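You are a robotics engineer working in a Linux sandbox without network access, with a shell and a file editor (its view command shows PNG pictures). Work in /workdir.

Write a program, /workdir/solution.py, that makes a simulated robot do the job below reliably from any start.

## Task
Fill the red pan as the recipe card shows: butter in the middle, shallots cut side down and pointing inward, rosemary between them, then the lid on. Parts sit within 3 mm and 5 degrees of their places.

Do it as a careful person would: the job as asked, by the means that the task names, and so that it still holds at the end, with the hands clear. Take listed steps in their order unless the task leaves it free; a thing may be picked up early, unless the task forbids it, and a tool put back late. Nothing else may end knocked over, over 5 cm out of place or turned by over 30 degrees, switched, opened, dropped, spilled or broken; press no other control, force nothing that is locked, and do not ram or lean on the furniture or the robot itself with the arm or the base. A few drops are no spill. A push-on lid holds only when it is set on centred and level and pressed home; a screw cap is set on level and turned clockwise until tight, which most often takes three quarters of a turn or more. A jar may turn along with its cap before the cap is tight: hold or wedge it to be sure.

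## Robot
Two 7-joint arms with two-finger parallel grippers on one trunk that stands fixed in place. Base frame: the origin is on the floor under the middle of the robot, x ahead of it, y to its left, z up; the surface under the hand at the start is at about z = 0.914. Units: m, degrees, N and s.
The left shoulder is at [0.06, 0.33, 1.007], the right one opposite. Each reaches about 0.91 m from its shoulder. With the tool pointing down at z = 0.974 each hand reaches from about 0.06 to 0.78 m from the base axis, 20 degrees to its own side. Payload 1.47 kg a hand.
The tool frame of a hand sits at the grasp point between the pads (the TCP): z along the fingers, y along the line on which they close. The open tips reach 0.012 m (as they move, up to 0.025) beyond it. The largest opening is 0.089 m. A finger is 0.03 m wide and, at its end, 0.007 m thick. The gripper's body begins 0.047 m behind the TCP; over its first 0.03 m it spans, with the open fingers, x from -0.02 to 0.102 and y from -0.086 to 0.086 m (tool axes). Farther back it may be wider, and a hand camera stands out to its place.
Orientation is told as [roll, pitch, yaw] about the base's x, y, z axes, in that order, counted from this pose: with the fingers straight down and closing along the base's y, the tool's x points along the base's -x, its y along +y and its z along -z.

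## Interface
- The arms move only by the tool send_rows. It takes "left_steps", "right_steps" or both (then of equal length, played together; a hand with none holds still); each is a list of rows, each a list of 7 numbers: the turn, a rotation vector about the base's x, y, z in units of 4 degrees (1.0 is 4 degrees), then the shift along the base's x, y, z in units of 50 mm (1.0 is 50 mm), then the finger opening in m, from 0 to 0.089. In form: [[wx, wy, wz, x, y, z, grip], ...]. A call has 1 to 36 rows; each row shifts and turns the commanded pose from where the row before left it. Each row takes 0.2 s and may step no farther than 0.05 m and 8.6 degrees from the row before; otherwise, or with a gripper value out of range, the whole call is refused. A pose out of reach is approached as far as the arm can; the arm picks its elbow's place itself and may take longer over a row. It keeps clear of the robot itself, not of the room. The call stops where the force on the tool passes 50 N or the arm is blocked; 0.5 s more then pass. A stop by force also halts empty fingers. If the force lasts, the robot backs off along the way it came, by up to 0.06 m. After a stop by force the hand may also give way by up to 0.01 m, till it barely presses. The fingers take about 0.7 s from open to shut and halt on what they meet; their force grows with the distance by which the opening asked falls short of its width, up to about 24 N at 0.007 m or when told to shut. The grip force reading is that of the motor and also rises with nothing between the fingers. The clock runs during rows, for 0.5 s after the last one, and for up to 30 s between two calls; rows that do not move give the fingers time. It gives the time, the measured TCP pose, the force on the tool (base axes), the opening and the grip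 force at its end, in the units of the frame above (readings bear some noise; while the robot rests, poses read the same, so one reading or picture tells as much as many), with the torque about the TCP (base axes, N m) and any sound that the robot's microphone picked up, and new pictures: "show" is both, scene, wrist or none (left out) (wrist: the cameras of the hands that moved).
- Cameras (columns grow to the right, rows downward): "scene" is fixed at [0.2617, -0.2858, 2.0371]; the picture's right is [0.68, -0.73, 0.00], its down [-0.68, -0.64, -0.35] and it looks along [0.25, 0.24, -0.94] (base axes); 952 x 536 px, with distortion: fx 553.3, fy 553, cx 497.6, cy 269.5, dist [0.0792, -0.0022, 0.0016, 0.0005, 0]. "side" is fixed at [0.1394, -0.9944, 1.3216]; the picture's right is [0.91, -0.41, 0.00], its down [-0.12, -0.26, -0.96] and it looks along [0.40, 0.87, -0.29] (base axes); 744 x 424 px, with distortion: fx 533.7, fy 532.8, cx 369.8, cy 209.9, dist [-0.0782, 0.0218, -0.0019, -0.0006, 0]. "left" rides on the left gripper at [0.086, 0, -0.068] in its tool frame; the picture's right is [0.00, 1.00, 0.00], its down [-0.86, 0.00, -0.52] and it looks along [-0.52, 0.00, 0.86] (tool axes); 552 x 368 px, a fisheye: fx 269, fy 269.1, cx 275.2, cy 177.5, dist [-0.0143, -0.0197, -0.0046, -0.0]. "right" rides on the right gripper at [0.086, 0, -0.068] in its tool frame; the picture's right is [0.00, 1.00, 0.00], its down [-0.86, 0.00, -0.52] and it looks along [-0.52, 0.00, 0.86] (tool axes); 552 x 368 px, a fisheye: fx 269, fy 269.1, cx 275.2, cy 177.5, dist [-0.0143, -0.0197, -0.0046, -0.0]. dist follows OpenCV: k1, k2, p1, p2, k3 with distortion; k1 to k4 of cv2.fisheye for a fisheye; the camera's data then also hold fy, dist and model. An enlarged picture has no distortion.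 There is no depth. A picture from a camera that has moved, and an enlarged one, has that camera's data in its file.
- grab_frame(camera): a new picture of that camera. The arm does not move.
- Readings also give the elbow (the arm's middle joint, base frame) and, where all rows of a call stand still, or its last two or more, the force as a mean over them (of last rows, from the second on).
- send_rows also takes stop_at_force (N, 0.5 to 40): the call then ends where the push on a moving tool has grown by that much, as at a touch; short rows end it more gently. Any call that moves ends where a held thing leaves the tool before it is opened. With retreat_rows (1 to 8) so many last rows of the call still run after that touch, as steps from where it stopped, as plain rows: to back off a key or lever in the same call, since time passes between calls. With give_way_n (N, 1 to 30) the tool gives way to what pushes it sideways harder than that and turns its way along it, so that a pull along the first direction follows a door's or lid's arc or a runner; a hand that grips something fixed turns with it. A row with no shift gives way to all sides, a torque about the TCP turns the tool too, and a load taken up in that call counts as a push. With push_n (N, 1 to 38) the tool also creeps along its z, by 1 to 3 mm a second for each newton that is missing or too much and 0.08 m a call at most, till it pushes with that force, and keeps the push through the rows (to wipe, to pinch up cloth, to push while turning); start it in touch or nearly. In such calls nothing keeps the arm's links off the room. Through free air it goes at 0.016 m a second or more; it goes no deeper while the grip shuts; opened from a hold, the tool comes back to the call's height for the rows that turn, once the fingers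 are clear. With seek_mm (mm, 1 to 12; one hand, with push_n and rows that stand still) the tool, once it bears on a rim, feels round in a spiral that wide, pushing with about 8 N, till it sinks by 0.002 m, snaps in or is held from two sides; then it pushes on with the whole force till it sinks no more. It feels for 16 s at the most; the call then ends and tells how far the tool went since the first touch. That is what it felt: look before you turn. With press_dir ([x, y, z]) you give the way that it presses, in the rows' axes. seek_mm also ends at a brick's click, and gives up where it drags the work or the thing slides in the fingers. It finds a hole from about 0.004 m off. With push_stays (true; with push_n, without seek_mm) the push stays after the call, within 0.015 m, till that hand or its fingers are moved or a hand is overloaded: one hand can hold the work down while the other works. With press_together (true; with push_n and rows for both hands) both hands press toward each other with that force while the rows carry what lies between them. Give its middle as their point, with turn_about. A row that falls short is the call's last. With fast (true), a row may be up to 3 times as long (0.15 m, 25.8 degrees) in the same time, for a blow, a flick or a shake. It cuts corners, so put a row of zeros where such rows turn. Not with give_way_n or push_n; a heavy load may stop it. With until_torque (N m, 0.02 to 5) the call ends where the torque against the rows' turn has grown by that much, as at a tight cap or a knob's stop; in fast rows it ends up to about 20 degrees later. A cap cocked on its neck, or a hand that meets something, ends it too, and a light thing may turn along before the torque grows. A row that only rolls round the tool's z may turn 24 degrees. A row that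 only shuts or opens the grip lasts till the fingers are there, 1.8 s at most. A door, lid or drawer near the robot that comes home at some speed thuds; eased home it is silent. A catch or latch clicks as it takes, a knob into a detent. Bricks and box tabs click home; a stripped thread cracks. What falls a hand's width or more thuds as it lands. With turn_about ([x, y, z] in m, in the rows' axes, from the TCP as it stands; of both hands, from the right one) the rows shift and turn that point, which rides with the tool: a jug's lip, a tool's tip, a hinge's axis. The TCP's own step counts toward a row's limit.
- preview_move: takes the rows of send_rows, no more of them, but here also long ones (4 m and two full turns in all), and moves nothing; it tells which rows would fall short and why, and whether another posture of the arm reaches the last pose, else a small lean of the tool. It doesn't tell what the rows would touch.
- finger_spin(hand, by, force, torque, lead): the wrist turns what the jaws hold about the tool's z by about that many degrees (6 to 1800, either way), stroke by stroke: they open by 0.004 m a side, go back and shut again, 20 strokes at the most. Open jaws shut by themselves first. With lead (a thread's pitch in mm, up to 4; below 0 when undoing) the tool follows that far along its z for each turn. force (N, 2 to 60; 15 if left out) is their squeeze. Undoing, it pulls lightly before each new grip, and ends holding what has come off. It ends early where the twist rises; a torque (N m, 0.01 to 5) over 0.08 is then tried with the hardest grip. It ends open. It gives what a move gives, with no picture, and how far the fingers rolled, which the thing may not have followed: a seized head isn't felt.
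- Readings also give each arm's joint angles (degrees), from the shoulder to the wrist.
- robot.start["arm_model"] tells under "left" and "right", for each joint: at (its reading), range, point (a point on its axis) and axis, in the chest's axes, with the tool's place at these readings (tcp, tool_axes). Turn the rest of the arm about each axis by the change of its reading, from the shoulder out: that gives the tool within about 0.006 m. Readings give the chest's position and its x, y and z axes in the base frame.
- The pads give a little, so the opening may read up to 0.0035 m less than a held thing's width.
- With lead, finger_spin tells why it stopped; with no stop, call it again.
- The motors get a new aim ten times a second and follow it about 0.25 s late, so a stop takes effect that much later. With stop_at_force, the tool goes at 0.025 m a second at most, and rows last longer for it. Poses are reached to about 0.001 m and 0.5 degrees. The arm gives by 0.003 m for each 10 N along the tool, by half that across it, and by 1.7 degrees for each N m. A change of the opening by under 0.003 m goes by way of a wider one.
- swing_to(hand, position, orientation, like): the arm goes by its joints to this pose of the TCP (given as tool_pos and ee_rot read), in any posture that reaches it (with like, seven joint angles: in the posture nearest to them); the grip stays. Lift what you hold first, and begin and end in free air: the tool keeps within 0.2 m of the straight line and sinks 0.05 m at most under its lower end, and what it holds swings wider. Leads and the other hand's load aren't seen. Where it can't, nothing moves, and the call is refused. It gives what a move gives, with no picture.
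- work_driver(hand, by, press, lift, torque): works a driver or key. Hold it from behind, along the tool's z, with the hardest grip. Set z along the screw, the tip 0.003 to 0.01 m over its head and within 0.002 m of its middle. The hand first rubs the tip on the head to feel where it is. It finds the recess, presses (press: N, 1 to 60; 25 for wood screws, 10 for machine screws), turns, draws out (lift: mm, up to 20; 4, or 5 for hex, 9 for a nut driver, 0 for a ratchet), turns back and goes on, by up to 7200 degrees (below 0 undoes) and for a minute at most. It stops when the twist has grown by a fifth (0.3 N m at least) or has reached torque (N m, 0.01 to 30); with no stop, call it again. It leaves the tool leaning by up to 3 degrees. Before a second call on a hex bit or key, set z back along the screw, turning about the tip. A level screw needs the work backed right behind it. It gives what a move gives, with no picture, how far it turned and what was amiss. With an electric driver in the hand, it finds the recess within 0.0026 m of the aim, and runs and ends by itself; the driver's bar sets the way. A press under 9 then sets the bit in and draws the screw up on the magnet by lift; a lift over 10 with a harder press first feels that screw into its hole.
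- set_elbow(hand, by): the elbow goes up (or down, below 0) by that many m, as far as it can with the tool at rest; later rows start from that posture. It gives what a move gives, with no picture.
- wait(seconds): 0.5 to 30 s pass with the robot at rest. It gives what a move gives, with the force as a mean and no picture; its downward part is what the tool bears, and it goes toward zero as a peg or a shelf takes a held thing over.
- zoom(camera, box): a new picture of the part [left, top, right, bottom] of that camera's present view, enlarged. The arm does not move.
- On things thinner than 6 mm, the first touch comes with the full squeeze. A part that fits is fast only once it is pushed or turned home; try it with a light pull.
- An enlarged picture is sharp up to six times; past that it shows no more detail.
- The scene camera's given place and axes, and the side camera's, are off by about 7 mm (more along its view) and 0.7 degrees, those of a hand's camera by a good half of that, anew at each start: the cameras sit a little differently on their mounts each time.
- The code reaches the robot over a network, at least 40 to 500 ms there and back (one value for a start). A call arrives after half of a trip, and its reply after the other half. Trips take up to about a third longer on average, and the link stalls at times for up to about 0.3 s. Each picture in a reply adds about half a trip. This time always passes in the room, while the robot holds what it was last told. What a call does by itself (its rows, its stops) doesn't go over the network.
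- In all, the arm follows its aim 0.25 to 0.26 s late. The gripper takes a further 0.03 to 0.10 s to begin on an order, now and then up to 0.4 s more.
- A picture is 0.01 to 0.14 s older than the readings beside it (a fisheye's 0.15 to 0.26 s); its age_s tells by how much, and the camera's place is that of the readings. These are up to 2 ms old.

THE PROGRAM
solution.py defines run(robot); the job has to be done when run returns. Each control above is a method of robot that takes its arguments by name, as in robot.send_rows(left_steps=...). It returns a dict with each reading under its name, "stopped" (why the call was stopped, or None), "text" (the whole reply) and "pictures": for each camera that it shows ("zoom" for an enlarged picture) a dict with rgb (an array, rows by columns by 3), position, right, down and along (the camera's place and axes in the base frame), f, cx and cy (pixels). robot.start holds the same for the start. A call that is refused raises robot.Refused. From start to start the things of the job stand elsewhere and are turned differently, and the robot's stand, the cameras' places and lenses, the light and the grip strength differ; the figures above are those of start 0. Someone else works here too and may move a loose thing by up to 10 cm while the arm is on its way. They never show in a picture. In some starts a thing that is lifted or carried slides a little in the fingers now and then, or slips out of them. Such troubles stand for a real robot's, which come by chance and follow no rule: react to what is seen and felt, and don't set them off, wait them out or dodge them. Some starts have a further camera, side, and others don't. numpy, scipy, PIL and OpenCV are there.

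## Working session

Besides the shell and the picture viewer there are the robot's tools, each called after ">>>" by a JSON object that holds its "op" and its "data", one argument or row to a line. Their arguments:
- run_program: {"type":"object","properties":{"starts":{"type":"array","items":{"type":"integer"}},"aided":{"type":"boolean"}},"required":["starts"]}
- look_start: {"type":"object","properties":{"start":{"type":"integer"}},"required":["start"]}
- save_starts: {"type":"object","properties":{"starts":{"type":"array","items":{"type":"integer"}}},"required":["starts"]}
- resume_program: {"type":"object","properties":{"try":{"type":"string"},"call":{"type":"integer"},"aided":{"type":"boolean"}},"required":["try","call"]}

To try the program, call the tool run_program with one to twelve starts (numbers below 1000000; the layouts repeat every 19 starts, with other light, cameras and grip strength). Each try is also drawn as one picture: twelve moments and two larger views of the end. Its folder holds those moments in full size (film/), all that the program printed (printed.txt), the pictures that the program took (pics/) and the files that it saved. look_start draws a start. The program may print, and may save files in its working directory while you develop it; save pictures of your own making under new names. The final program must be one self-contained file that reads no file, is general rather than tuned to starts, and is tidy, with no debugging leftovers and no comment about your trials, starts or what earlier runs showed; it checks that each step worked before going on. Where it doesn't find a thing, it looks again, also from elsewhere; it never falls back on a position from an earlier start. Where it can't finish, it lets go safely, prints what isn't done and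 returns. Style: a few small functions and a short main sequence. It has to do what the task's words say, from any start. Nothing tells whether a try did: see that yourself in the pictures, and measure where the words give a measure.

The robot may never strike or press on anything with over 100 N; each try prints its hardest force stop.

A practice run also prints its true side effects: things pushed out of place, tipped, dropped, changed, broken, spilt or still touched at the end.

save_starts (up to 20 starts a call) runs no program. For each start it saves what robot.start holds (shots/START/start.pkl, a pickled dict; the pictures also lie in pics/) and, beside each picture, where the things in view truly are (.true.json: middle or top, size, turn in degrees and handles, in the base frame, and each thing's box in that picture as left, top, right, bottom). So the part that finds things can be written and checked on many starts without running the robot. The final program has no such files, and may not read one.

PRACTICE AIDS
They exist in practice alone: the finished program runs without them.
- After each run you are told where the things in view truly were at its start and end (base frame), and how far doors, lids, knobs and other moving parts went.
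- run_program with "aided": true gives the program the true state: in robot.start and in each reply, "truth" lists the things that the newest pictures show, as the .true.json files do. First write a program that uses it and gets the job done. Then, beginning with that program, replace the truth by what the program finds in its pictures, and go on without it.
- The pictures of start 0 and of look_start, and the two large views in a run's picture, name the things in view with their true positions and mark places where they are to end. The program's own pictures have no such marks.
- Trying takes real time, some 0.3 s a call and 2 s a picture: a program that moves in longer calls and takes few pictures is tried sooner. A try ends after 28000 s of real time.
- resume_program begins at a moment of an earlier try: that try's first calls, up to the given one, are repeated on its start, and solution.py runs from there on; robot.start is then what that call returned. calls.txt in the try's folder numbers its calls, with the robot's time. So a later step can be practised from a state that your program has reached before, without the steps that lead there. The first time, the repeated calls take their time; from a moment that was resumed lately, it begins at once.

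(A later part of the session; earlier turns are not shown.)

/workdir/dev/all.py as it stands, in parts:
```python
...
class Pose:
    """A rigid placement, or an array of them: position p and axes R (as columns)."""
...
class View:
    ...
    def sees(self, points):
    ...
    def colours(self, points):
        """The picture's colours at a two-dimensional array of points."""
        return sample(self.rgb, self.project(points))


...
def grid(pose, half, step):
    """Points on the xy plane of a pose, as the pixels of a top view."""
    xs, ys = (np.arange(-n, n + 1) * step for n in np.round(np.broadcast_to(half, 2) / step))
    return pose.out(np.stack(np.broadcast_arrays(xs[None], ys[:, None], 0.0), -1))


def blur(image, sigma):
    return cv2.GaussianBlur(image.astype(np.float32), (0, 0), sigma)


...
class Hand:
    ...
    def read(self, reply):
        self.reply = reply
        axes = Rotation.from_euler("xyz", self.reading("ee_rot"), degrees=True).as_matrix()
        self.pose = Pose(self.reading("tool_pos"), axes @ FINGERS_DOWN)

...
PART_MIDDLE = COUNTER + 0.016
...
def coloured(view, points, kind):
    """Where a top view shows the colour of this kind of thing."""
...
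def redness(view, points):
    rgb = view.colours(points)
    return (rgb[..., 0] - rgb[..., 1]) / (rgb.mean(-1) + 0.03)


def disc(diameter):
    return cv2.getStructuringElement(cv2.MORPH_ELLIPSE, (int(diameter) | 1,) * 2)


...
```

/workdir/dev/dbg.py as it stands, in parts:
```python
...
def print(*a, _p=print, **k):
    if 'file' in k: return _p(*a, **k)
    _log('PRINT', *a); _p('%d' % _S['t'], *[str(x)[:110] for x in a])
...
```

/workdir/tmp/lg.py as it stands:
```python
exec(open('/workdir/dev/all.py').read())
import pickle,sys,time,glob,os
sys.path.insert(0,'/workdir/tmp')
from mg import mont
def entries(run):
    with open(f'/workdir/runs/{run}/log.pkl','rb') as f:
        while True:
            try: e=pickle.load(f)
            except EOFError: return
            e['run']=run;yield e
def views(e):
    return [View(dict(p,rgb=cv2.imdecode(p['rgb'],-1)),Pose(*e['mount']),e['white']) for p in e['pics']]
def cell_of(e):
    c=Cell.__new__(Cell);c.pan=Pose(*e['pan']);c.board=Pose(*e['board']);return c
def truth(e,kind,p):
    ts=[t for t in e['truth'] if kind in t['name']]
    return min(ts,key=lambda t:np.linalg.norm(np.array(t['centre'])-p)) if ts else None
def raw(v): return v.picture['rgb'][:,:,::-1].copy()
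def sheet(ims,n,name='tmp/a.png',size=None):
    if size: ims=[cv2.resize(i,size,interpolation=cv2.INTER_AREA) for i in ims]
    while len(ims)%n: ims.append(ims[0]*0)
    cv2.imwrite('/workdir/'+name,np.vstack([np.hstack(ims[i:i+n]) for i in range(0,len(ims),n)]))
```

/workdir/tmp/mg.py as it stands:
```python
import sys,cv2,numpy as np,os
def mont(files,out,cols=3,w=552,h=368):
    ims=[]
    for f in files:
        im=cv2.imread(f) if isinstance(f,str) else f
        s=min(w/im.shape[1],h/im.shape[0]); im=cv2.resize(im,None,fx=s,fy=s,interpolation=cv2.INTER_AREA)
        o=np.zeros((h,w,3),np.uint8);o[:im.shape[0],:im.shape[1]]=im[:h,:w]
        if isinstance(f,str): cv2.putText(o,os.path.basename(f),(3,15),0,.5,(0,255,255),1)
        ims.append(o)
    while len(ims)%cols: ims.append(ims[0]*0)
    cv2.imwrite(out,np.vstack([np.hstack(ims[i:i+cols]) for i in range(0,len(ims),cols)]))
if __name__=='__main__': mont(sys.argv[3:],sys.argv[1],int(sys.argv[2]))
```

>>> {"op": "run_program", "data": {
  "starts": [50,51,52,53,54,55,56,59,64,68],
  "aided": true
}}

```text
start 50: the program ran to its end; ended at 1884 s after 886 calls; force stops 0; side effects: none; picture: runs/015_start50/film.png
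truly, at the start (base frame, m): red enamel pan middle [0.568, -0.185, 0.939], turned -125.0 degrees; butter pat middle [0.473, 0.136, 0.934], turned 109.0 degrees; shallot half middle [0.66, 0.191, 0.935], turned -89.0 degrees; shallot half middle [0.746, 0.174, 0.923], turned -96.0 degrees; shallot half middle [0.718, 0.292, 0.931], turned -84.0 degrees; shallot half middle [0.627, 0.094, 0.935], turned 86.0 degrees; shallot half middle [0.417, 0.188, 0.923], turned -101.0 degrees; rosemary sprig middle [0.624, 0.305, 0.922], turned -8.0 degrees; rosemary sprig middle [0.509, 0.291, 0.922], turned -17.0 degrees; glass pan lid middle [0.553, -0.418, 0.94], turned -88.0 degrees; bamboo board middle [0.58, 0.16, 0.92], turned -90.0 degrees
truly, at the end (base frame, m): red enamel pan middle [0.568, -0.185, 0.939], turned -125.0 degrees; butter pat middle [0.61, -0.126, 0.927], turned 145.0 degrees; shallot half middle [0.572, -0.18, 0.928], turned 56.0 degrees; shallot half middle [0.628, -0.189, 0.928], turned 108.0 degrees; shallot half middle [0.543, -0.129, 0.928], turned 4.0 degrees; shallot half middle [0.668, -0.094, 0.928], turned -151.0 degrees; shallot half middle [0.621, -0.059, 0.928], turned -99.0 degrees; rosemary sprig middle [0.566, -0.077, 0.927], turned 132.0 degrees; rosemary sprig middle [0.669, -0.149, 0.927], turned -22.0 degrees; glass pan lid middle [0.61, -0.125, 0.983], turned -58.0 degrees
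315 shallot: stopped in row 8 (left hand): the held thing left the tool; the commanded pose is now the measured on
512 shallot: stopped in row 11 (right hand): the held thing left the tool; the commanded pose is now the measured 
781 shallot: stopped in row 15 (right hand): the held thing left the tool; the commanded pose is now the measured 
1127 shallot: stopped in row 27 (left hand): the held thing left the tool; the commanded pose is now the measured o
1485 rosemary: no free rosemary is in view; looking again
1879 Done: the pan is filled and its lid is on.
1884 cpu 408 Rb> Ls~ Rs> Ls~ N Ls~ Rs> N Ls~ Rs> Rs> Rs> Ls~ Rs> Rs! Ls~ Ls~ Rs> Lr~ Lr~ Rr> Lr~ Rr> Rr!

start 51: the program ran to its end; ended at 1255 s after 674 calls; force stops 0; side effects: none; picture: runs/015_start51/film.png
truly, at the start (base frame, m): red enamel pan middle [0.52, -0.242, 0.939], turned -123.0 degrees; butter pat middle [0.591, 0.135, 0.934], turned -138.0 degrees; shallot half middle [0.402, 0.238, 0.932], turned 97.0 degrees; shallot half middle [0.479, 0.177, 0.935], turned 22.0 degrees; shallot half middle [0.693, 0.086, 0.923], turned -88.0 degrees; shallot half middle [0.645, 0.194, 0.935], turned 1.0 degrees; shallot half middle [0.559, 0.263, 0.923], turned -153.0 degrees; rosemary sprig middle [0.56, 0.051, 0.934], turned -84.0 degrees; rosemary sprig middle [0.357, 0.136, 0.922], turned -56.0 degrees; glass pan lid middle [0.525, -0.474, 0.94], turned -86.0 degrees; bamboo board middle [0.53, 0.11, 0.92], turned -90.0 degrees
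truly, at the end (base frame, m): red enamel pan middle [0.52, -0.242, 0.939], turned -123.0 degrees; butter pat middle [0.56, -0.18, 0.927], turned -123.0 degrees; shallot half middle [0.524, -0.237, 0.928], turned 56.0 degrees; shallot half middle [0.569, -0.115, 0.928], turned -97.0 degrees; shallot half middle [0.616, -0.147, 0.928], turned -148.0 degrees; shallot half middle [0.582, -0.244, 0.928], turned 108.0 degrees; shallot half middle [0.493, -0.188, 0.928], turned 5.0 degrees; rosemary sprig middle [0.62, -0.203, 0.927], turned -20.0 degrees; rosemary sprig middle [0.515, -0.135, 0.927], turned 134.0 degrees; glass pan lid middle [0.56, -0.181, 0.983], turned -52.0 degrees
533 shallot: stopped in row 11 (right hand): the held thing left the tool; the commanded pose is now the measured 
1250 Done: the pan is filled and its lid is on.
1255 cpu 229 Rb> N Ls~ Rs> Rs> Ls~ Rs> Ls~ Rs> Ls~ Rs> Rs> Rr> Lr~ Lr~ Lr~ Lr~ Rr>

start 52: the program ran to its end; ended at 2601 s after 923 calls; force stops 0; side effects: none; picture: runs/015_start52/film.png
truly, at the start (base frame, m): red enamel pan middle [0.464, -0.242, 0.939], turned -123.0 degrees; butter pat middle [0.325, 0.22, 0.932], turned 52.0 degrees; shallot half middle [0.628, 0.279, 0.923], turned 89.0 degrees; shallot half middle [0.545, 0.287, 0.928], turned 122.0 degrees; shallot half middle [0.564, 0.203, 0.935], turned 13.0 degrees; shallot half middle [0.439, 0.111, 0.935], turned 32.0 degrees; shallot half middle [0.317, 0.083, 0.93], turned -149.0 degrees; rosemary sprig middle [0.404, 0.283, 0.922], turned -32.0 degrees; rosemary sprig middle [0.587, 0.13, 0.934], turned 171.0 degrees; glass pan lid middle [0.505, -0.49, 0.94], turned -93.0 degrees; bamboo board middle [0.476, 0.143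, 0.92], turned -87.0 degrees
truly, at the end (base frame, m): red enamel pan middle [0.464, -0.242, 0.939], turned -123.0 degrees; butter pat middle [0.504, -0.181, 0.927], turned -33.0 degrees; shallot half middle [0.438, -0.188, 0.928], turned 6.0 degrees; shallot half middle [0.468, -0.237, 0.928], turned 57.0 degrees; shallot half middle [0.525, -0.245, 0.928], turned 108.0 degrees; shallot half middle [0.561, -0.146, 0.928], turned -148.0 degrees; shallot half middle [0.512, -0.115, 0.928], turned -97.0 degrees; rosemary sprig middle [0.404, 0.283, 0.922], turned -32.0 degrees; rosemary sprig middle [0.564, -0.203, 0.927], turned -20.0 degrees; glass pan lid middle [0.505, -0.49, 0.94], turned -93.0 degrees; bamboo board middle [0.476, 0.143, 0.92], turned -87.0 degrees; recipe card middle [0.749, -0.425, 1.047], turned -90.0 degrees
635 shallot: the fingers shut on nothing; looking again
967 rosemary: no free rosemary is in view; looking again
1030 rosemary: no free rosemary is in view; looking again
1119 rosemary: no free rosemary is in view; looking again
1208 rosemary: no free rosemary is in view; looking again
1298 rosemary: no free rosemary is in view; looking again
1386 rosemary: no free rosemary is in view; looking again
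1475 rosemary: no free rosemary is in view; looking again
1564 rosemary: no free rosemary is in view; looking again
1652 rosemary: no free rosemary is in view; looking again
1742 rosemary: no free rosemary is in view; looking again
1831 rosemary: no free rosemary is in view; looking again
1919 rosemary: no free rosemary is in view; looking again
2008 rosemary: no free rosemary is in view; looking again
2096 rosemary: no free rosemary is in view; looking again
2186 rosemary: no free rosemary is in view; looking again
2275 rosemary: no free rosemary is in view; looking again
2364 rosemary: no free rosemary is in view; looking again
2454 rosemary: no free rosemary is in view; looking again
2542 rosemary: no free rosemary is in view; looking again
 in sweep
    pictures = [self.picture_from(self.compose(at_height(middle, COUNTER) + shift, -self.side * twist))
                ~~~~~~~~~~~~~~~~~^^^^^^^^^^^^^^^^^^^^^^^^^^^^^^^^^^^^^^^^^^^^^^^^^^^^^^^^^^^^^^^^^^^^^^
  File "solution.py", line 369, in picture_from
    return self.picture(self.robot.grab_frame(camera=self.name), self.name)
                        ~~~~~~~~~~~~~~~~~~~~~^^^^^^^^^^^^^^^^^^
  File "solution.py", line 1287, in call
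    if _S['t'] > _LIMIT: raise RuntimeError('dev time limit')
                         ^^^^^^^^^^^^^^^^^^^^^^^^^^^^^^^^^^^^
RuntimeError: dev time limit

2600 cpu 868 Lb~ Rb> Rs> Rs! Ls~ Rs> Ls~ Rs> Ls~ Rs> Rs> Ls~ Rs> Rr>

start 53: the program ran to its end; ended at 990 s after 559 calls; force stops 0; side effects: none; picture: runs/015_start53/film.png
truly, at the start (base frame, m): red enamel pan middle [0.568, -0.185, 0.939], turned -125.0 degrees; butter pat middle [0.411, 0.16, 0.922], turned 115.0 degrees; shallot half middle [0.668, 0.245, 0.935], turned 35.0 degrees; shallot half middle [0.76, 0.276, 0.923], turned -42.0 degrees; shallot half middle [0.528, 0.304, 0.923], turned 163.0 degrees; shallot half middle [0.431, 0.097, 0.931], turned 101.0 degrees; shallot half middle [0.532, 0.095, 0.935], turned -159.0 degrees; rosemary sprig middle [0.737, 0.129, 0.929], turned -165.0 degrees; rosemary sprig middle [0.626, 0.126, 0.934], turned -150.0 degrees; glass pan lid middle [0.603, -0.387, 0.94], turned -92.0 degrees; bamboo board middle [0.58, 0.16, 0.92], turned -90.0 degrees
truly, at the end (base frame, m): red enamel pan middle [0.568, -0.185, 0.939], turned -125.0 degrees; butter pat middle [0.61, -0.127, 0.927], turned 145.0 degrees; shallot half middle [0.629, -0.19, 0.928], turned 106.0 degrees; shallot half middle [0.572, -0.181, 0.928], turned 56.0 degrees; shallot half middle [0.543, -0.13, 0.928], turned 4.0 degrees; shallot half middle [0.621, -0.06, 0.928], turned -100.0 degrees; shallot half middle [0.668, -0.094, 0.928], turned -151.0 degrees; rosemary sprig middle [0.567, -0.078, 0.927], turned 132.0 degrees; rosemary sprig middle [0.67, -0.15, 0.927], turned -22.0 degrees; glass pan lid middle [0.608, -0.127, 0.983], turned -66.0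 degrees
985 Done: the pan is filled and its lid is on.
990 cpu 180 Rb> Rs> Ls~ Rs> Ls~ Rs> Ls~ Rs> Ls~ Rs> Lr~ Rr> Lr~ Rr>

start 54: the program ran to its end; ended at 934 s after 531 calls; force stops 0; side effects: none; picture: runs/015_start54/film.png
truly, at the start (base frame, m): red enamel pan middle [0.425, -0.192, 0.939], turned -121.0 degrees; butter pat middle [0.417, 0.083, 0.934], turned -51.0 degrees; shallot half middle [0.566, 0.296, 0.923], turned -161.0 degrees; shallot half middle [0.489, 0.309, 0.923], turned -107.0 degrees; shallot half middle [0.424, 0.169, 0.935], turned -81.0 degrees; shallot half middle [0.398, 0.243, 0.935], turned 130.0 degrees; shallot half middle [0.592, 0.156, 0.93], turned -176.0 degrees; rosemary sprig middle [0.24, 0.092, 0.922], turned -92.0 degrees; rosemary sprig middle [0.324, 0.072, 0.934], turned 7.0 degrees; glass pan lid middle [0.45, -0.442, 0.94], turned -97.0 degrees; bamboo board middle [0.43, 0.16, 0.92], turned -90.0 degrees
truly, at the end (base frame, m): red enamel pan middle [0.425, -0.192, 0.939], turned -121.0 degrees; butter pat middle [0.463, -0.128, 0.927], turned -30.0 degrees; shallot half middle [0.428, -0.187, 0.928], turned 60.0 degrees; shallot half middle [0.396, -0.138, 0.928], turned 8.0 degrees; shallot half middle [0.468, -0.064, 0.928], turned -95.0 degrees; shallot half middle [0.487, -0.191, 0.928], turned 110.0 degrees; shallot half middle [0.517, -0.093, 0.928], turned -146.0 degrees; rosemary sprig middle [0.416, -0.085, 0.927], turned 136.0 degrees; rosemary sprig middle [0.523, -0.15, 0.927], turned -18.0 degrees; glass pan lid middle [0.46, -0.13, 0.983], turned -54.0 degrees; bamboo board middle [0.43, 0.16, 0.92], turned -90.0 degrees; recipe card middle [0.707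, -0.364, 1.047], turned -92.0 degrees
truly, parts that move: island cupboard left door turns from 0 (shut) to 95 (open) degrees: 0 at the start, 0 to 0 on the way, 0 at the end
189 shallot: stopped in row 15 (left hand): the held thing left the tool; the commanded pose is now the measured o
929 Done: the pan is filled and its lid is on.
934 cpu 203 Rb> Ls~ Rs> Rs> Rs> Ls~ Rs> Ls~ Rs> Rr> Rr> Rr!

start 55: the program ran to its end; ended at 1228 s after 636 calls; force stops 0; side effects: none; picture: runs/015_start55/film.png
truly, at the start (base frame, m): red enamel pan middle [0.618, -0.235, 0.939], turned -125.0 degrees; butter pat middle [0.732, 0.166, 0.934], turned 43.0 degrees; shallot half middle [0.804, 0.123, 0.923], turned -61.0 degrees; shallot half middle [0.524, 0.061, 0.935], turned 70.0 degrees; shallot half middle [0.664, 0.163, 0.935], turned -98.0 degrees; shallot half middle [0.68, 0.26, 0.923], turned -85.0 degrees; shallot half middle [0.569, 0.253, 0.923], turned 50.0 degrees; rosemary sprig middle [0.597, 0.088, 0.934], turned -79.0 degrees; rosemary sprig middle [0.509, 0.195, 0.934], turned 80.0 degrees; glass pan lid middle [0.618, -0.47, 0.94], turned -75.0 degrees; bamboo board middle [0.63, 0.11, 0.92], turned -90.0 degrees
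truly, at the end (base frame, m): red enamel pan middle [0.618, -0.235, 0.939], turned -125.0 degrees; butter pat middle [0.659, -0.175, 0.927], turned -35.0 degrees; shallot half middle [0.718, -0.143, 0.928], turned -150.0 degrees; shallot half middle [0.671, -0.109, 0.928], turned -99.0 degrees; shallot half middle [0.679, -0.239, 0.928], turned 106.0 degrees; shallot half middle [0.622, -0.229, 0.928], turned 54.0 degrees; shallot half middle [0.593, -0.178, 0.928], turned 4.0 degrees; rosemary sprig middle [0.719, -0.199, 0.927], turned -22.0 degrees; rosemary sprig middle [0.617, -0.128, 0.927], turned 132.0 degrees; glass pan lid middle [0.659, -0.175, 0.983], turned -46.0 degrees
439 shallot: the fingers shut on nothing; looking again
1222 Done: the pan is filled and its lid is on.
1228 cpu 240 Lb~ Rb> Ls~ Rs> Rs> Ls~ Ls~ Rs> Ls~ Rs> Ls~ Rs> Rs! Lr~ Rr> Rr>

start 56: the program ran to its end; ended at 1028 s after 487 calls; force stops 0; side effects: none; picture: runs/015_start56/film.png
truly, at the start (base frame, m): red enamel pan middle [0.458, -0.2, 0.939], turned -126.0 degrees; butter pat middle [0.514, 0.226, 0.934], turned -114.0 degrees; shallot half middle [0.578, 0.144, 0.935], turned -86.0 degrees; shallot half middle [0.387, 0.297, 0.93], turned -119.0 degrees; shallot half middle [0.476, 0.128, 0.935], turned 0.0 degrees; shallot half middle [0.647, 0.191, 0.923], turned 154.0 degrees; shallot half middle [0.313, 0.161, 0.923], turned -158.0 degrees; rosemary sprig middle [0.448, 0.178, 0.934], turned -7.0 degrees; rosemary sprig middle [0.546, 0.311, 0.922], turned 47.0 degrees; glass pan lid middle [0.491, -0.394, 0.94], turned -84.0 degrees; bamboo board middle [0.48, 0.16, 0.92], turned -90.0 degrees
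truly, at the end (base frame, m): red enamel pan middle [0.458, -0.2, 0.939], turned -126.0 degrees; butter pat middle [0.5, -0.14, 0.927], turned -125.0 degrees; shallot half middle [0.512, -0.074, 0.928], turned -100.0 degrees; shallot half middle [0.462, -0.193, 0.928], turned 54.0 degrees; shallot half middle [0.558, -0.107, 0.928], turned -151.0 degrees; shallot half middle [0.433, -0.144, 0.928], turned 4.0 degrees; shallot half middle [0.519, -0.205, 0.928], turned 104.0 degrees; rosemary sprig middle [0.558, -0.165, 0.927], turned -23.0 degrees; rosemary sprig middle [0.458, -0.092, 0.927], turned 132.0 degrees; glass pan lid middle [0.5, -0.14, 0.983], turned -52.0 degrees; bamboo board middle [0.48, 0.16, 0.92], turned -90.0 degrees
1022 Done: the pan is filled and its lid is on.
1028 cpu 179 Rb> Rs> Rs> Rs> Ls~ Rs> Rs! Ls~ Rs> Rr> Lr~ Rr>

start 59: the program ran to its end; ended at 1984 s after 857 calls; force stops 0; side effects: none; picture: runs/015_start59/film.png
truly, at the start (base frame, m): red enamel pan middle [0.568, -0.235, 0.939], turned -125.0 degrees; butter pat middle [0.534, 0.047, 0.934], turned 77.0 degrees; shallot half middle [0.726, 0.197, 0.934], turned 150.0 degrees; shallot half middle [0.601, 0.264, 0.923], turned 85.0 degrees; shallot half middle [0.682, 0.07, 0.935], turned -132.0 degrees; shallot half middle [0.418, 0.082, 0.929], turned -132.0 degrees; shallot half middle [0.603, 0.075, 0.935], turned 56.0 degrees; rosemary sprig middle [0.42, 0.207, 0.928], turned 37.0 degrees; rosemary sprig middle [0.493, 0.25, 0.922], turned 29.0 degrees; glass pan lid middle [0.582, -0.422, 0.94], turned -82.0 degrees; bamboo board middle [0.58, 0.11, 0.92], turned -90.0 degrees
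truly, at the end (base frame, m): red enamel pan middle [0.568, -0.235, 0.939], turned -125.0 degrees; butter pat middle [0.611, -0.175, 0.927], turned 56.0 degrees; shallot half middle [0.543, -0.179, 0.928], turned 4.0 degrees; shallot half middle [0.572, -0.23, 0.928], turned 55.0 degrees; shallot half middle [0.668, -0.142, 0.928], turned -151.0 degrees; shallot half middle [0.629, -0.24, 0.928], turned 107.0 degrees; shallot half middle [0.621, -0.11, 0.928], turned -99.0 degrees; rosemary sprig middle [0.67, -0.199, 0.927], turned -22.0 degrees; rosemary sprig middle [0.567, -0.128, 0.927], turned 132.0 degrees; glass pan lid middle [0.61, -0.175, 0.983], turned -57.0 degrees
525 shallot: stopped in row 23 (left hand): the held thing left the tool; the commanded pose is now the measured o
880 rosemary: no free rosemary is in view; looking again
941 rosemary: no free rosemary is in view; looking again
1029 rosemary: no free rosemary is in view; looking again
1119 rosemary: no free rosemary is in view; looking again
1210 rosemary: no free rosemary is in view; looking again
1298 rosemary: no free rosemary is in view; looking again
1388 rosemary: no free rosemary is in view; looking again
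1477 rosemary: no free rosemary is in view; looking again
1978 Done: the pan is filled and its lid is on.
1983 cpu 533 Rb> Ls~ Rs> Rs> Rs! Ls~ Rs> Ls~ Rs> Ls~ Rs> Lr~ Rr> Lr~ Lr~ Lr~ Rr>

start 64: the program ran to its end; ended at 1505 s after 700 calls; force stops 0; side effects: none; picture: runs/015_start64/film.png
truly, at the start (base frame, m): red enamel pan middle [0.745, -0.235, 0.939], turned -79.0 degrees; butter pat middle [0.527, 0.156, 0.934], turned -112.0 degrees; shallot half middle [0.46, 0.195, 0.935], turned 139.0 degrees; shallot half middle [0.583, 0.123, 0.935], turned 41.0 degrees; shallot half middle [0.516, 0.274, 0.923], turned -68.0 degrees; shallot half middle [0.304, 0.058, 0.923], turned -116.0 degrees; shallot half middle [0.664, 0.151, 0.923], turned 32.0 degrees; rosemary sprig middle [0.422, 0.159, 0.932], turned 159.0 degrees; rosemary sprig middle [0.415, -0.069, 0.922], turned 135.0 degrees; glass pan lid middle [0.892, -0.406, 0.94], turned -32.0 degrees; bamboo board middle [0.502, 0.067, 0.92], turned -43.0 degrees
truly, at the end (base frame, m): red enamel pan middle [0.745, -0.235, 0.939], turned -79.0 degrees; butter pat middle [0.731, -0.164, 0.927], turned -169.0 degrees; shallot half middle [0.789, -0.194, 0.928], turned 153.0 degrees; shallot half middle [0.691, -0.109, 0.928], turned -53.0 degrees; shallot half middle [0.743, -0.227, 0.928], turned 101.0 degrees; shallot half middle [0.687, -0.213, 0.928], turned 50.0 degrees; shallot half middle [0.748, -0.099, 0.928], turned -105.0 degrees; rosemary sprig middle [0.789, -0.137, 0.927], turned 24.0 degrees; rosemary sprig middle [0.668, -0.16, 0.927], turned 178.0 degrees; glass pan lid middle [0.732, -0.163, 0.983], turned -13.0 degrees
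649 shallot: stopped in row 15 (left hand): the held thing left the tool; the commanded pose is now the measured o
955 rosemary: stopped in row 9 (left hand): the held thing left the tool; the commanded pose is now the measured o
1499 Done: the pan is filled and its lid is on.
1505 cpu 277 Rb> Ls~ Rs> Rs> Ls~ Rs> Ls~ Rs> Ls~ Ls~ Rs> Rr~ Lr~ Lr~ Rr> Lr~ Lr~ Rr>

start 68: the program ran to its end; ended at 1208 s after 588 calls; force stops 0; side effects: none; picture: runs/015_start68/film.png
truly, at the start (base frame, m): red enamel pan middle [0.468, -0.184, 0.939], turned -125.0 degrees; butter pat middle [0.415, 0.297, 0.929], turned 176.0 degrees; shallot half middle [0.353, 0.103, 0.935], turned 21.0 degrees; shallot half middle [0.505, 0.144, 0.935], turned -133.0 degrees; shallot half middle [0.619, 0.236, 0.93], turned 60.0 degrees; shallot half middle [0.569, 0.317, 0.923], turned -34.0 degrees; shallot half middle [0.635, 0.123, 0.923], turned -126.0 degrees; rosemary sprig middle [0.3, 0.193, 0.922], turned -105.0 degrees; rosemary sprig middle [0.427, 0.227, 0.934], turned -8.0 degrees; glass pan lid middle [0.469, -0.441, 0.94], turned -89.0 degrees; bamboo board middle [0.465, 0.17, 0.92], turned -90.0 degrees
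truly, at the end (base frame, m): red enamel pan middle [0.468, -0.184, 0.939], turned -125.0 degrees; butter pat middle [0.51, -0.126, 0.927], turned -125.0 degrees; shallot half middle [0.529, -0.19, 0.928], turned 106.0 degrees; shallot half middle [0.521, -0.061, 0.928], turned -99.0 degrees; shallot half middle [0.444, -0.13, 0.928], turned 4.0 degrees; shallot half middle [0.471, -0.18, 0.928], turned 55.0 degrees; shallot half middle [0.567, -0.094, 0.928], turned -151.0 degrees; rosemary sprig middle [0.467, -0.078, 0.927], turned 132.0 degrees; rosemary sprig middle [0.569, -0.15, 0.927], turned -22.0 degrees; glass pan lid middle [0.51, -0.126, 0.983], turned -50.0 degrees; bamboo board middle [0.465, 0.17, 0.92], turned -90.0 degrees
1201 Done: the pan is filled and its lid is on.
1207 cpu 177 Lb~ Rb> Ls~ Rs> Rs> Rs> Ls~ Rs> Ls~ Rs> Rr> Rr~ Lr~ Lr~ Rr>
```

```bash
cd /workdir; for r in 015_start50 015_start52 015_start59; do echo == $r; grep -n "survey pan\|    rosemary" runs/$r/log.txt | cut -c1-150 | head -24; done; cat tmp/s7.py | head -40
```

```text
== 015_start50
3:  79.0 #30 survey pan [0.6102, -0.1255, 0.919] -125.0 ([0.6, 0.2, 0.0], -125.0) board err [0.2, -0.1, 0.0] yaw 0.1 tilt 0/0 cpu 67
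10:  79.0 #30     rosemary [0.627, 0.301, 0.93] False err [2.7, -4.4, 8.0] yaw 179.8 tilt 0/0
11:  79.0 #30     rosemary [0.517, 0.286, 0.93] False err [8.1, -4.6, 8.0] yaw -179.1 tilt 0/45
42: 365.5 #167 survey pan [0.6101, -0.1253, 0.919] -125.0 ([0.5, 0.3, 0.0], -125.0) board err [-0.0, -0.2, 0.0] yaw -0.1 tilt 0/0 cpu 124
49: 365.5 #167     rosemary [0.624, 0.303, 0.93] False err [0.1, -2.3, 8.0] yaw 179.7 tilt 0/0
50: 365.5 #167     rosemary [0.515, 0.287, 0.93] False err [5.7, -3.9, 8.0] yaw 179.6 tilt 0/45
66: 573.3 #254 survey pan [0.6101, -0.1255, 0.919] -125.0 ([0.5, 0.1, 0.0], -125.0) board err [0.0, -0.1, 0.0] yaw -0.1 tilt 0/0 cpu 176
73: 573.3 #254     rosemary [0.628, 0.299, 0.93] False err [4.0, -5.8, 8.0] yaw -179.9 tilt 0/0
98: 840.4 #368 survey pan [0.6102, -0.1254, 0.919] -125.0 ([0.7, 0.2, 0.0], -125.0) board err [0.2, -0.1, 0.0] yaw -0.0 tilt 0/0 cpu 239
105: 840.4 #368     rosemary [0.628, 0.301, 0.93] False err [4.1, -3.6, 8.0] yaw 179.9 tilt 0/0
106: 840.4 #368     rosemary [0.516, 0.288, 0.93] False err [7.4, -2.7, 8.0] yaw -179.5 tilt 0/45
145:1178.8 #533 survey pan [0.6101, -0.1254, 0.919] -125.0 ([0.5, 0.2, 0.0], -125.0) board err [-0.0, -0.1, 0.0] yaw -0.0 tilt 0/0 cpu 303
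152:1178.8 #533     rosemary [0.513, 0.287, 0.93] False err [4.1, -4.5, 8.0] yaw -179.5 tilt 0/45
191:1547.7 #712 survey pan [0.6101, -0.1253, 0.919] -125.0 ([0.5, 0.3, 0.0], -125.0) board err [0.8, -0.4, 0.0] yaw 0.0 tilt 0/0 cpu 360
198:1547.7 #712     rosemary [0.669, -0.149, 0.927] True err [0.1, -0.3, 0.0] yaw -0.1 tilt 0/0
199:1547.7 #712     rosemary [0.629, 0.3, 0.93] False err [5.0, -5.0, 8.0] yaw 179.2 tilt 0/0
== 015_start52
3:  80.7 #30 survey pan [0.5037, -0.1812, 0.919] -122.9 ([0.2, -0.0, 0.0], -123.0) board err [0.3, -0.3, 0.0] yaw -0.1 tilt 0/0 cpu 65
10:  80.7 #30     rosemary [0.584, 0.131, 0.93] False err [-3.0, 1.2, -4.0] yaw -0.6 tilt 0/0
83: 693.3 #345 survey pan [0.5037, -0.1811, 0.919] -122.9 ([0.3, 0.1, 0.0], -123.0) board err [-0.0, -0.4, 0.0] yaw -0.2 tilt 0/0 cpu 156
90: 693.3 #345     rosemary [0.584, 0.131, 0.93] False err [-2.9, 0.5, -4.0] yaw -0.3 tilt 0/0
126:1030.4 #503 survey pan [0.5037, -0.1812, 0.919] -123.0 ([0.2, -0.0, 0.0], -123.0) board err [0.4, -0.4, 0.0] yaw -0.1 tilt 0/0 cpu 222
133:1030.4 #503     rosemary [0.563, -0.203, 0.927] True err [-0.5, -0.1, 0.0] yaw -0.1 tilt 0/0
136:1119.4 #527 survey pan [0.5038, -0.1811, 0.919] -122.9 ([0.4, 0.0, 0.0], -123.0) board err [0.3, -0.0, 0.0] yaw -0.1 tilt 0/0 cpu 263
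143:1119.4 #527     rosemary [0.564, -0.203, 0.927] True err [-0.4, -0.0, 0.0] yaw -0.1 tilt 0/0
146:1208.2 #551 survey pan [0.5038, -0.181, 0.919] -122.9 ([0.4, 0.2, 0.0], -123.0) board err [0.5, -0.4, 0.0] yaw -0.2 tilt 0/0 cpu 304
153:1208.2 #551     rosemary [0.564, -0.203, 0.927] True err [-0.4, 0.1, 0.0] yaw -0.1 tilt 0/0
156:1298.0 #575 survey pan [0.5038, -0.1812, 0.919] -122.9 ([0.4, -0.1, 0.0], -123.0) board err [0.6, -0.3, 0.0] yaw -0.1 tilt 0/0 cpu 342
163:1298.0 #575     rosemary [0.564, -0.203, 0.927] True err [-0.3, -0.1, 0.0] yaw -0.1 tilt 0/0
166:1386.3 #599 survey pan [0.5037, -0.1811, 0.919] -122.9 ([0.3, 0.1, 0.0], -123.0) board err [-0.1, -0.3, 0.0] yaw -0.1 tilt 0/0 cpu 381
173:1386.3 #599     rosemary [0.564, -0.203, 0.927] True err [-0.5, 0.0, 0.0] yaw -0.1 tilt 0/0
176:1475.8 #623 survey pan [0.5038, -0.1812, 0.919] -122.9 ([0.4, -0.0, 0.0], -123.0) board err [0.5, -0.4, 0.0] yaw -0.1 tilt 0/0 cpu 416
183:1475.8 #623     rosemary [0.564, -0.203, 0.927] True err [-0.4, -0.1, 0.0] yaw -0.1 tilt 0/0
186:1564.6 #647 survey pan [0.5036, -0.1811, 0.919] -122.9 ([0.2, 0.1, 0.0], -123.0) board err [0.4, -0.1, 0.0] yaw -0.1 tilt 0/0 cpu 450
193:1564.6 #647     rosemary [0.563, -0.203, 0.927] True err [-0.5, 0.1, 0.0] yaw -0.1 tilt 0/0
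196:1652.8 #671 survey pan [0.5037, -0.181, 0.919] -122.9 ([0.3, 0.2, 0.0], -123.0) board err [0.1, -0.5, 0.0] yaw -0.2 tilt 0/0 cpu 491
203:1652.8 #671     rosemary [0.563, -0.203, 0.927] True err [-0.5, 0.2, 0.0] yaw -0.1 tilt 0/0
206:1742.7 #695 survey pan [0.5038, -0.181, 0.919] -122.9 ([0.4, 0.1, 0.0], -123.0) board err [0.6, -0.3, 0.0] yaw -0.1 tilt 0/0 cpu 531
213:1742.7 #695     rosemary [0.564, -0.203, 0.927] True err [-0.4, 0.1, 0.0] yaw -0.1 tilt 0/0
216:1831.0 #719 survey pan [0.5037, -0.1811, 0.919] -123.0 ([0.3, 0.1, 0.0], -123.0) board err [0.1, -0.1, 0.0] yaw -0.1 tilt 0/0 cpu 565
223:1831.0 #719     rosemary [0.564, -0.203, 0.927] True err [-0.5, 0.1, 0.0] yaw -0.1 tilt 0/0
== 015_start59
3:  80.1 #30 survey pan [0.6097, -0.1755, 0.919] -124.8 ([0.3, -0.0, 0.0], -125.0) board err [-0.4, -0.7, 0.0] yaw -0.2 tilt 0/0 cpu 62
10:  80.1 #30     rosemary [0.424, 0.209, 0.93] False err [3.8, 2.4, 2.0] yaw -174.0 tilt 0/18
73: 574.7 #290 survey pan [0.6097, -0.1755, 0.919] -124.8 ([0.3, -0.0, 0.0], -125.0) board err [-0.8, -0.5, 0.0] yaw 0.0 tilt 0/0 cpu 143
80: 574.7 #290     rosemary [0.424, 0.21, 0.93] False err [4.3, 3.0, 2.0] yaw -177.7 tilt 0/18
122: 941.0 #472 survey pan [0.6097, -0.1754, 0.919] -124.8 ([0.3, 0.0, 0.0], -125.0) board err [-0.5, -0.5, 0.0] yaw 0.0 tilt 0/0 cpu 213
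129: 941.0 #472     rosemary [0.669, -0.199, 0.927] True err [-1.2, -0.2, 0.0] yaw 0.1 tilt 0/0
132:1029.8 #496 survey pan [0.6097, -0.1755, 0.919] -124.8 ([0.3, 0.0, 0.0], -125.0) board err [-0.3, -0.5, 0.0] yaw 0.0 tilt 0/0 cpu 254
139:1029.8 #496     rosemary [0.669, -0.199, 0.927] True err [-1.2, -0.3, 0.0] yaw 0.0 tilt 0/0
142:1119.4 #520 survey pan [0.6098, -0.1756, 0.919] -124.8 ([0.3, -0.1, 0.0], -125.0) board err [-0.4, -0.5, 0.0] yaw 0.0 tilt 0/0 cpu 296
149:1119.4 #520     rosemary [0.669, -0.199, 0.927] True err [-1.2, -0.4, 0.0] yaw 0.0 tilt 0/0
152:1210.0 #544 survey pan [0.6096, -0.1754, 0.919] -124.8 ([0.3, 0.0, 0.0], -125.0) board err [-0.4, -0.7, 0.0] yaw -0.0 tilt 0/0 cpu 337
159:1210.0 #544     rosemary [0.669, -0.199, 0.927] True err [-1.3, -0.2, 0.0] yaw 0.1 tilt 0/0
162:1298.7 #568 survey pan [0.6097, -0.1756, 0.919] -124.8 ([0.3, -0.1, 0.0], -125.0) board err [-0.7, -0.6, 0.0] yaw 0.0 tilt 0/0 cpu 377
169:1298.7 #568     rosemary [0.669, -0.199, 0.927] True err [-1.2, -0.4, 0.0] yaw 0.1 tilt 0/0
172:1388.3 #592 survey pan [0.6097, -0.1755, 0.919] -124.8 ([0.3, -0.1, 0.0], -125.0) board err [-0.1, -0.7, 0.0] yaw -0.1 tilt 0/0 cpu 416
179:1388.3 #592     rosemary [0.669, -0.199, 0.927] True err [-1.2, -0.3, 0.0] yaw 0.0 tilt 0/0
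182:1477.6 #616 survey pan [0.6097, -0.1756, 0.919] -124.8 ([0.3, -0.2, 0.0], -125.0) board err [-0.2, -0.5, 0.0] yaw -0.0 tilt 0/0 cpu 450
189:1477.6 #616     rosemary [0.669, -0.199, 0.927] True err [-1.2, -0.4, 0.0] yaw 0.0 tilt 0/0
192:1566.2 #640 survey pan [0.6098, -0.1755, 0.919] -124.8 ([0.4, -0.0, 0.0], -125.0) board err [-0.6, -0.5, 0.0] yaw -0.0 tilt 0/0 cpu 484
199:1566.2 #640     rosemary [0.669, -0.199, 0.927] True err [-1.1, -0.3, 0.0] yaw 0.1 tilt 0/0
200:1566.2 #640     rosemary [0.498, 0.245, 0.93] False err [5.0, -4.7, 8.0] yaw -179.9 tilt 0/90
exec(open('/workdir/tmp/lg.py').read())
D=[d for d in pickle.load(open('/workdir/tmp/sprigs.pkl','rb')) if d['tag']=='look'];R=[]
for d in D[int(sys.argv[1])::2]:
    t=d['T'];vs=views(d)[2:];c=cell_of(d);t0=time.time()
    try: p=measure_part('rosemary',vs,d['point'],c.ground)
    except Trouble as x: print(d['run'],d['n'],t['tilt'],x);continue
    roll=0
    if p.tilt<1: p,roll=match_needles(vs,p)
    if d['flat'] and (abs(roll)!=t['tilt'] or d['roll'] is not None and wrap(roll-d['roll'])): print('ROLL',d['run'],d['n'],roll,t['tilt'])
    e=Pose.flat(t['centre'],t['yaw']).into(p.p)*1000;dy=wrap(p.yaw-t['yaw']);R.append((d['flat'],t['tilt']%180==0,*e,dy))
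    if np.linalg.norm(e)>1.5 or abs(dy)>1.6 or not d['flat'] or p.tilt>1: print(d['run'],d['n'],np.round(e,1),'yaw %.1f tilt %.0f/%d %.1fs'%(dy,p.tilt,t['tilt'],time.time()-t0))
R=np.array(R)
for m in(0,1):
    x=R[(R[:,0]==1)&(R[:,1]==m),2:];print(m,len(x),np.round(x.mean(0),2),np.round(x.std(0),2))
```

```bash
cd /workdir; cat > tmp/v1.py <<'EOF'
exec(open('/workdir/tmp/lg.py').read())
ims=[]
for run,p in (('015_start52',[.404,.283]),('015_start59',[.493,.25]),('015_start50',[.509,.291])):
    es=[e for e in entries(run) if e['tag']=='sweep']
    e=es[0 if run!='015_start50' else 4]
    row1=[];row2=[]
    for v in views(e):
        P=grid(Pose([*p,PART_MIDDLE]),.06,.001)
        rgb=np.uint8(np.clip(v.colours(P)*110,0,255))[:,:,::-1]*v.sees(P)[...,None]
        m0=np.uint8(coloured(v,P,'rosemary'))
        step=.001
        m=cv2.dilate(cv2.morphologyEx(m0, cv2.MORPH_OPEN, disc(0.0008 / step)), disc(0.012 / step))
        m&= cv2.morphologyEx(blur(redness(v, P), 1), cv2.MORPH_BLACKHAT, disc(0.018 / step)) > 0.13
        m = cv2.morphologyEx(m, cv2.MORPH_CLOSE, disc(0.004 / step))
        m = cv2.morphologyEx(m, cv2.MORPH_OPEN, disc(0.003 / step))
        print(run,v.pose.p.round(2),m0.sum(),m.sum(),e['white'].round())
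        row1.append(rgb);row2.append(np.dstack([m0*255,m*255,m*0]))
    ims+=row1+row2
sheet(ims,5,size=(200,200))
EOF
OMP_NUM_THREADS=1 python tmp/v1.py
```

```text
015_start52 [0.4  0.16 1.23] 337 82 [116. 107. 101.]
015_start52 [ 0.5  -0.01  1.18] 342 214 [116. 107. 101.]
015_start52 [0.45 0.09 1.23] 244 0 [116. 107. 101.]
015_start52 [0.55 0.23 1.18] 388 125 [116. 107. 101.]
015_start52 [0.45 0.16 1.23] 0 0 [116. 107. 101.]
015_start59 [0.49 0.14 1.23] 557 302 [110. 111. 108.]
015_start59 [ 0.59 -0.03  1.18] 986 301 [110. 111. 108.]
015_start59 [0.55 0.07 1.23] 335 118 [110. 111. 108.]
015_start59 [0.65 0.22 1.17] 656 369 [110. 111. 108.]
015_start59 [0.54 0.14 1.23] 0 0 [110. 111. 108.]
015_start50 [0.52 0.11 1.22] 497 274 [88. 86. 79.]
015_start50 [ 0.61 -0.05  1.17] 423 0 [88. 86. 79.]
015_start50 [0.57 0.05 1.22] 602 210 [88. 86. 79.]
015_start50 [0.67 0.19 1.17] 573 411 [88. 86. 79.]
015_start50 [0.54 0.13 1.22] 0 0 [88. 86. 79.]
```

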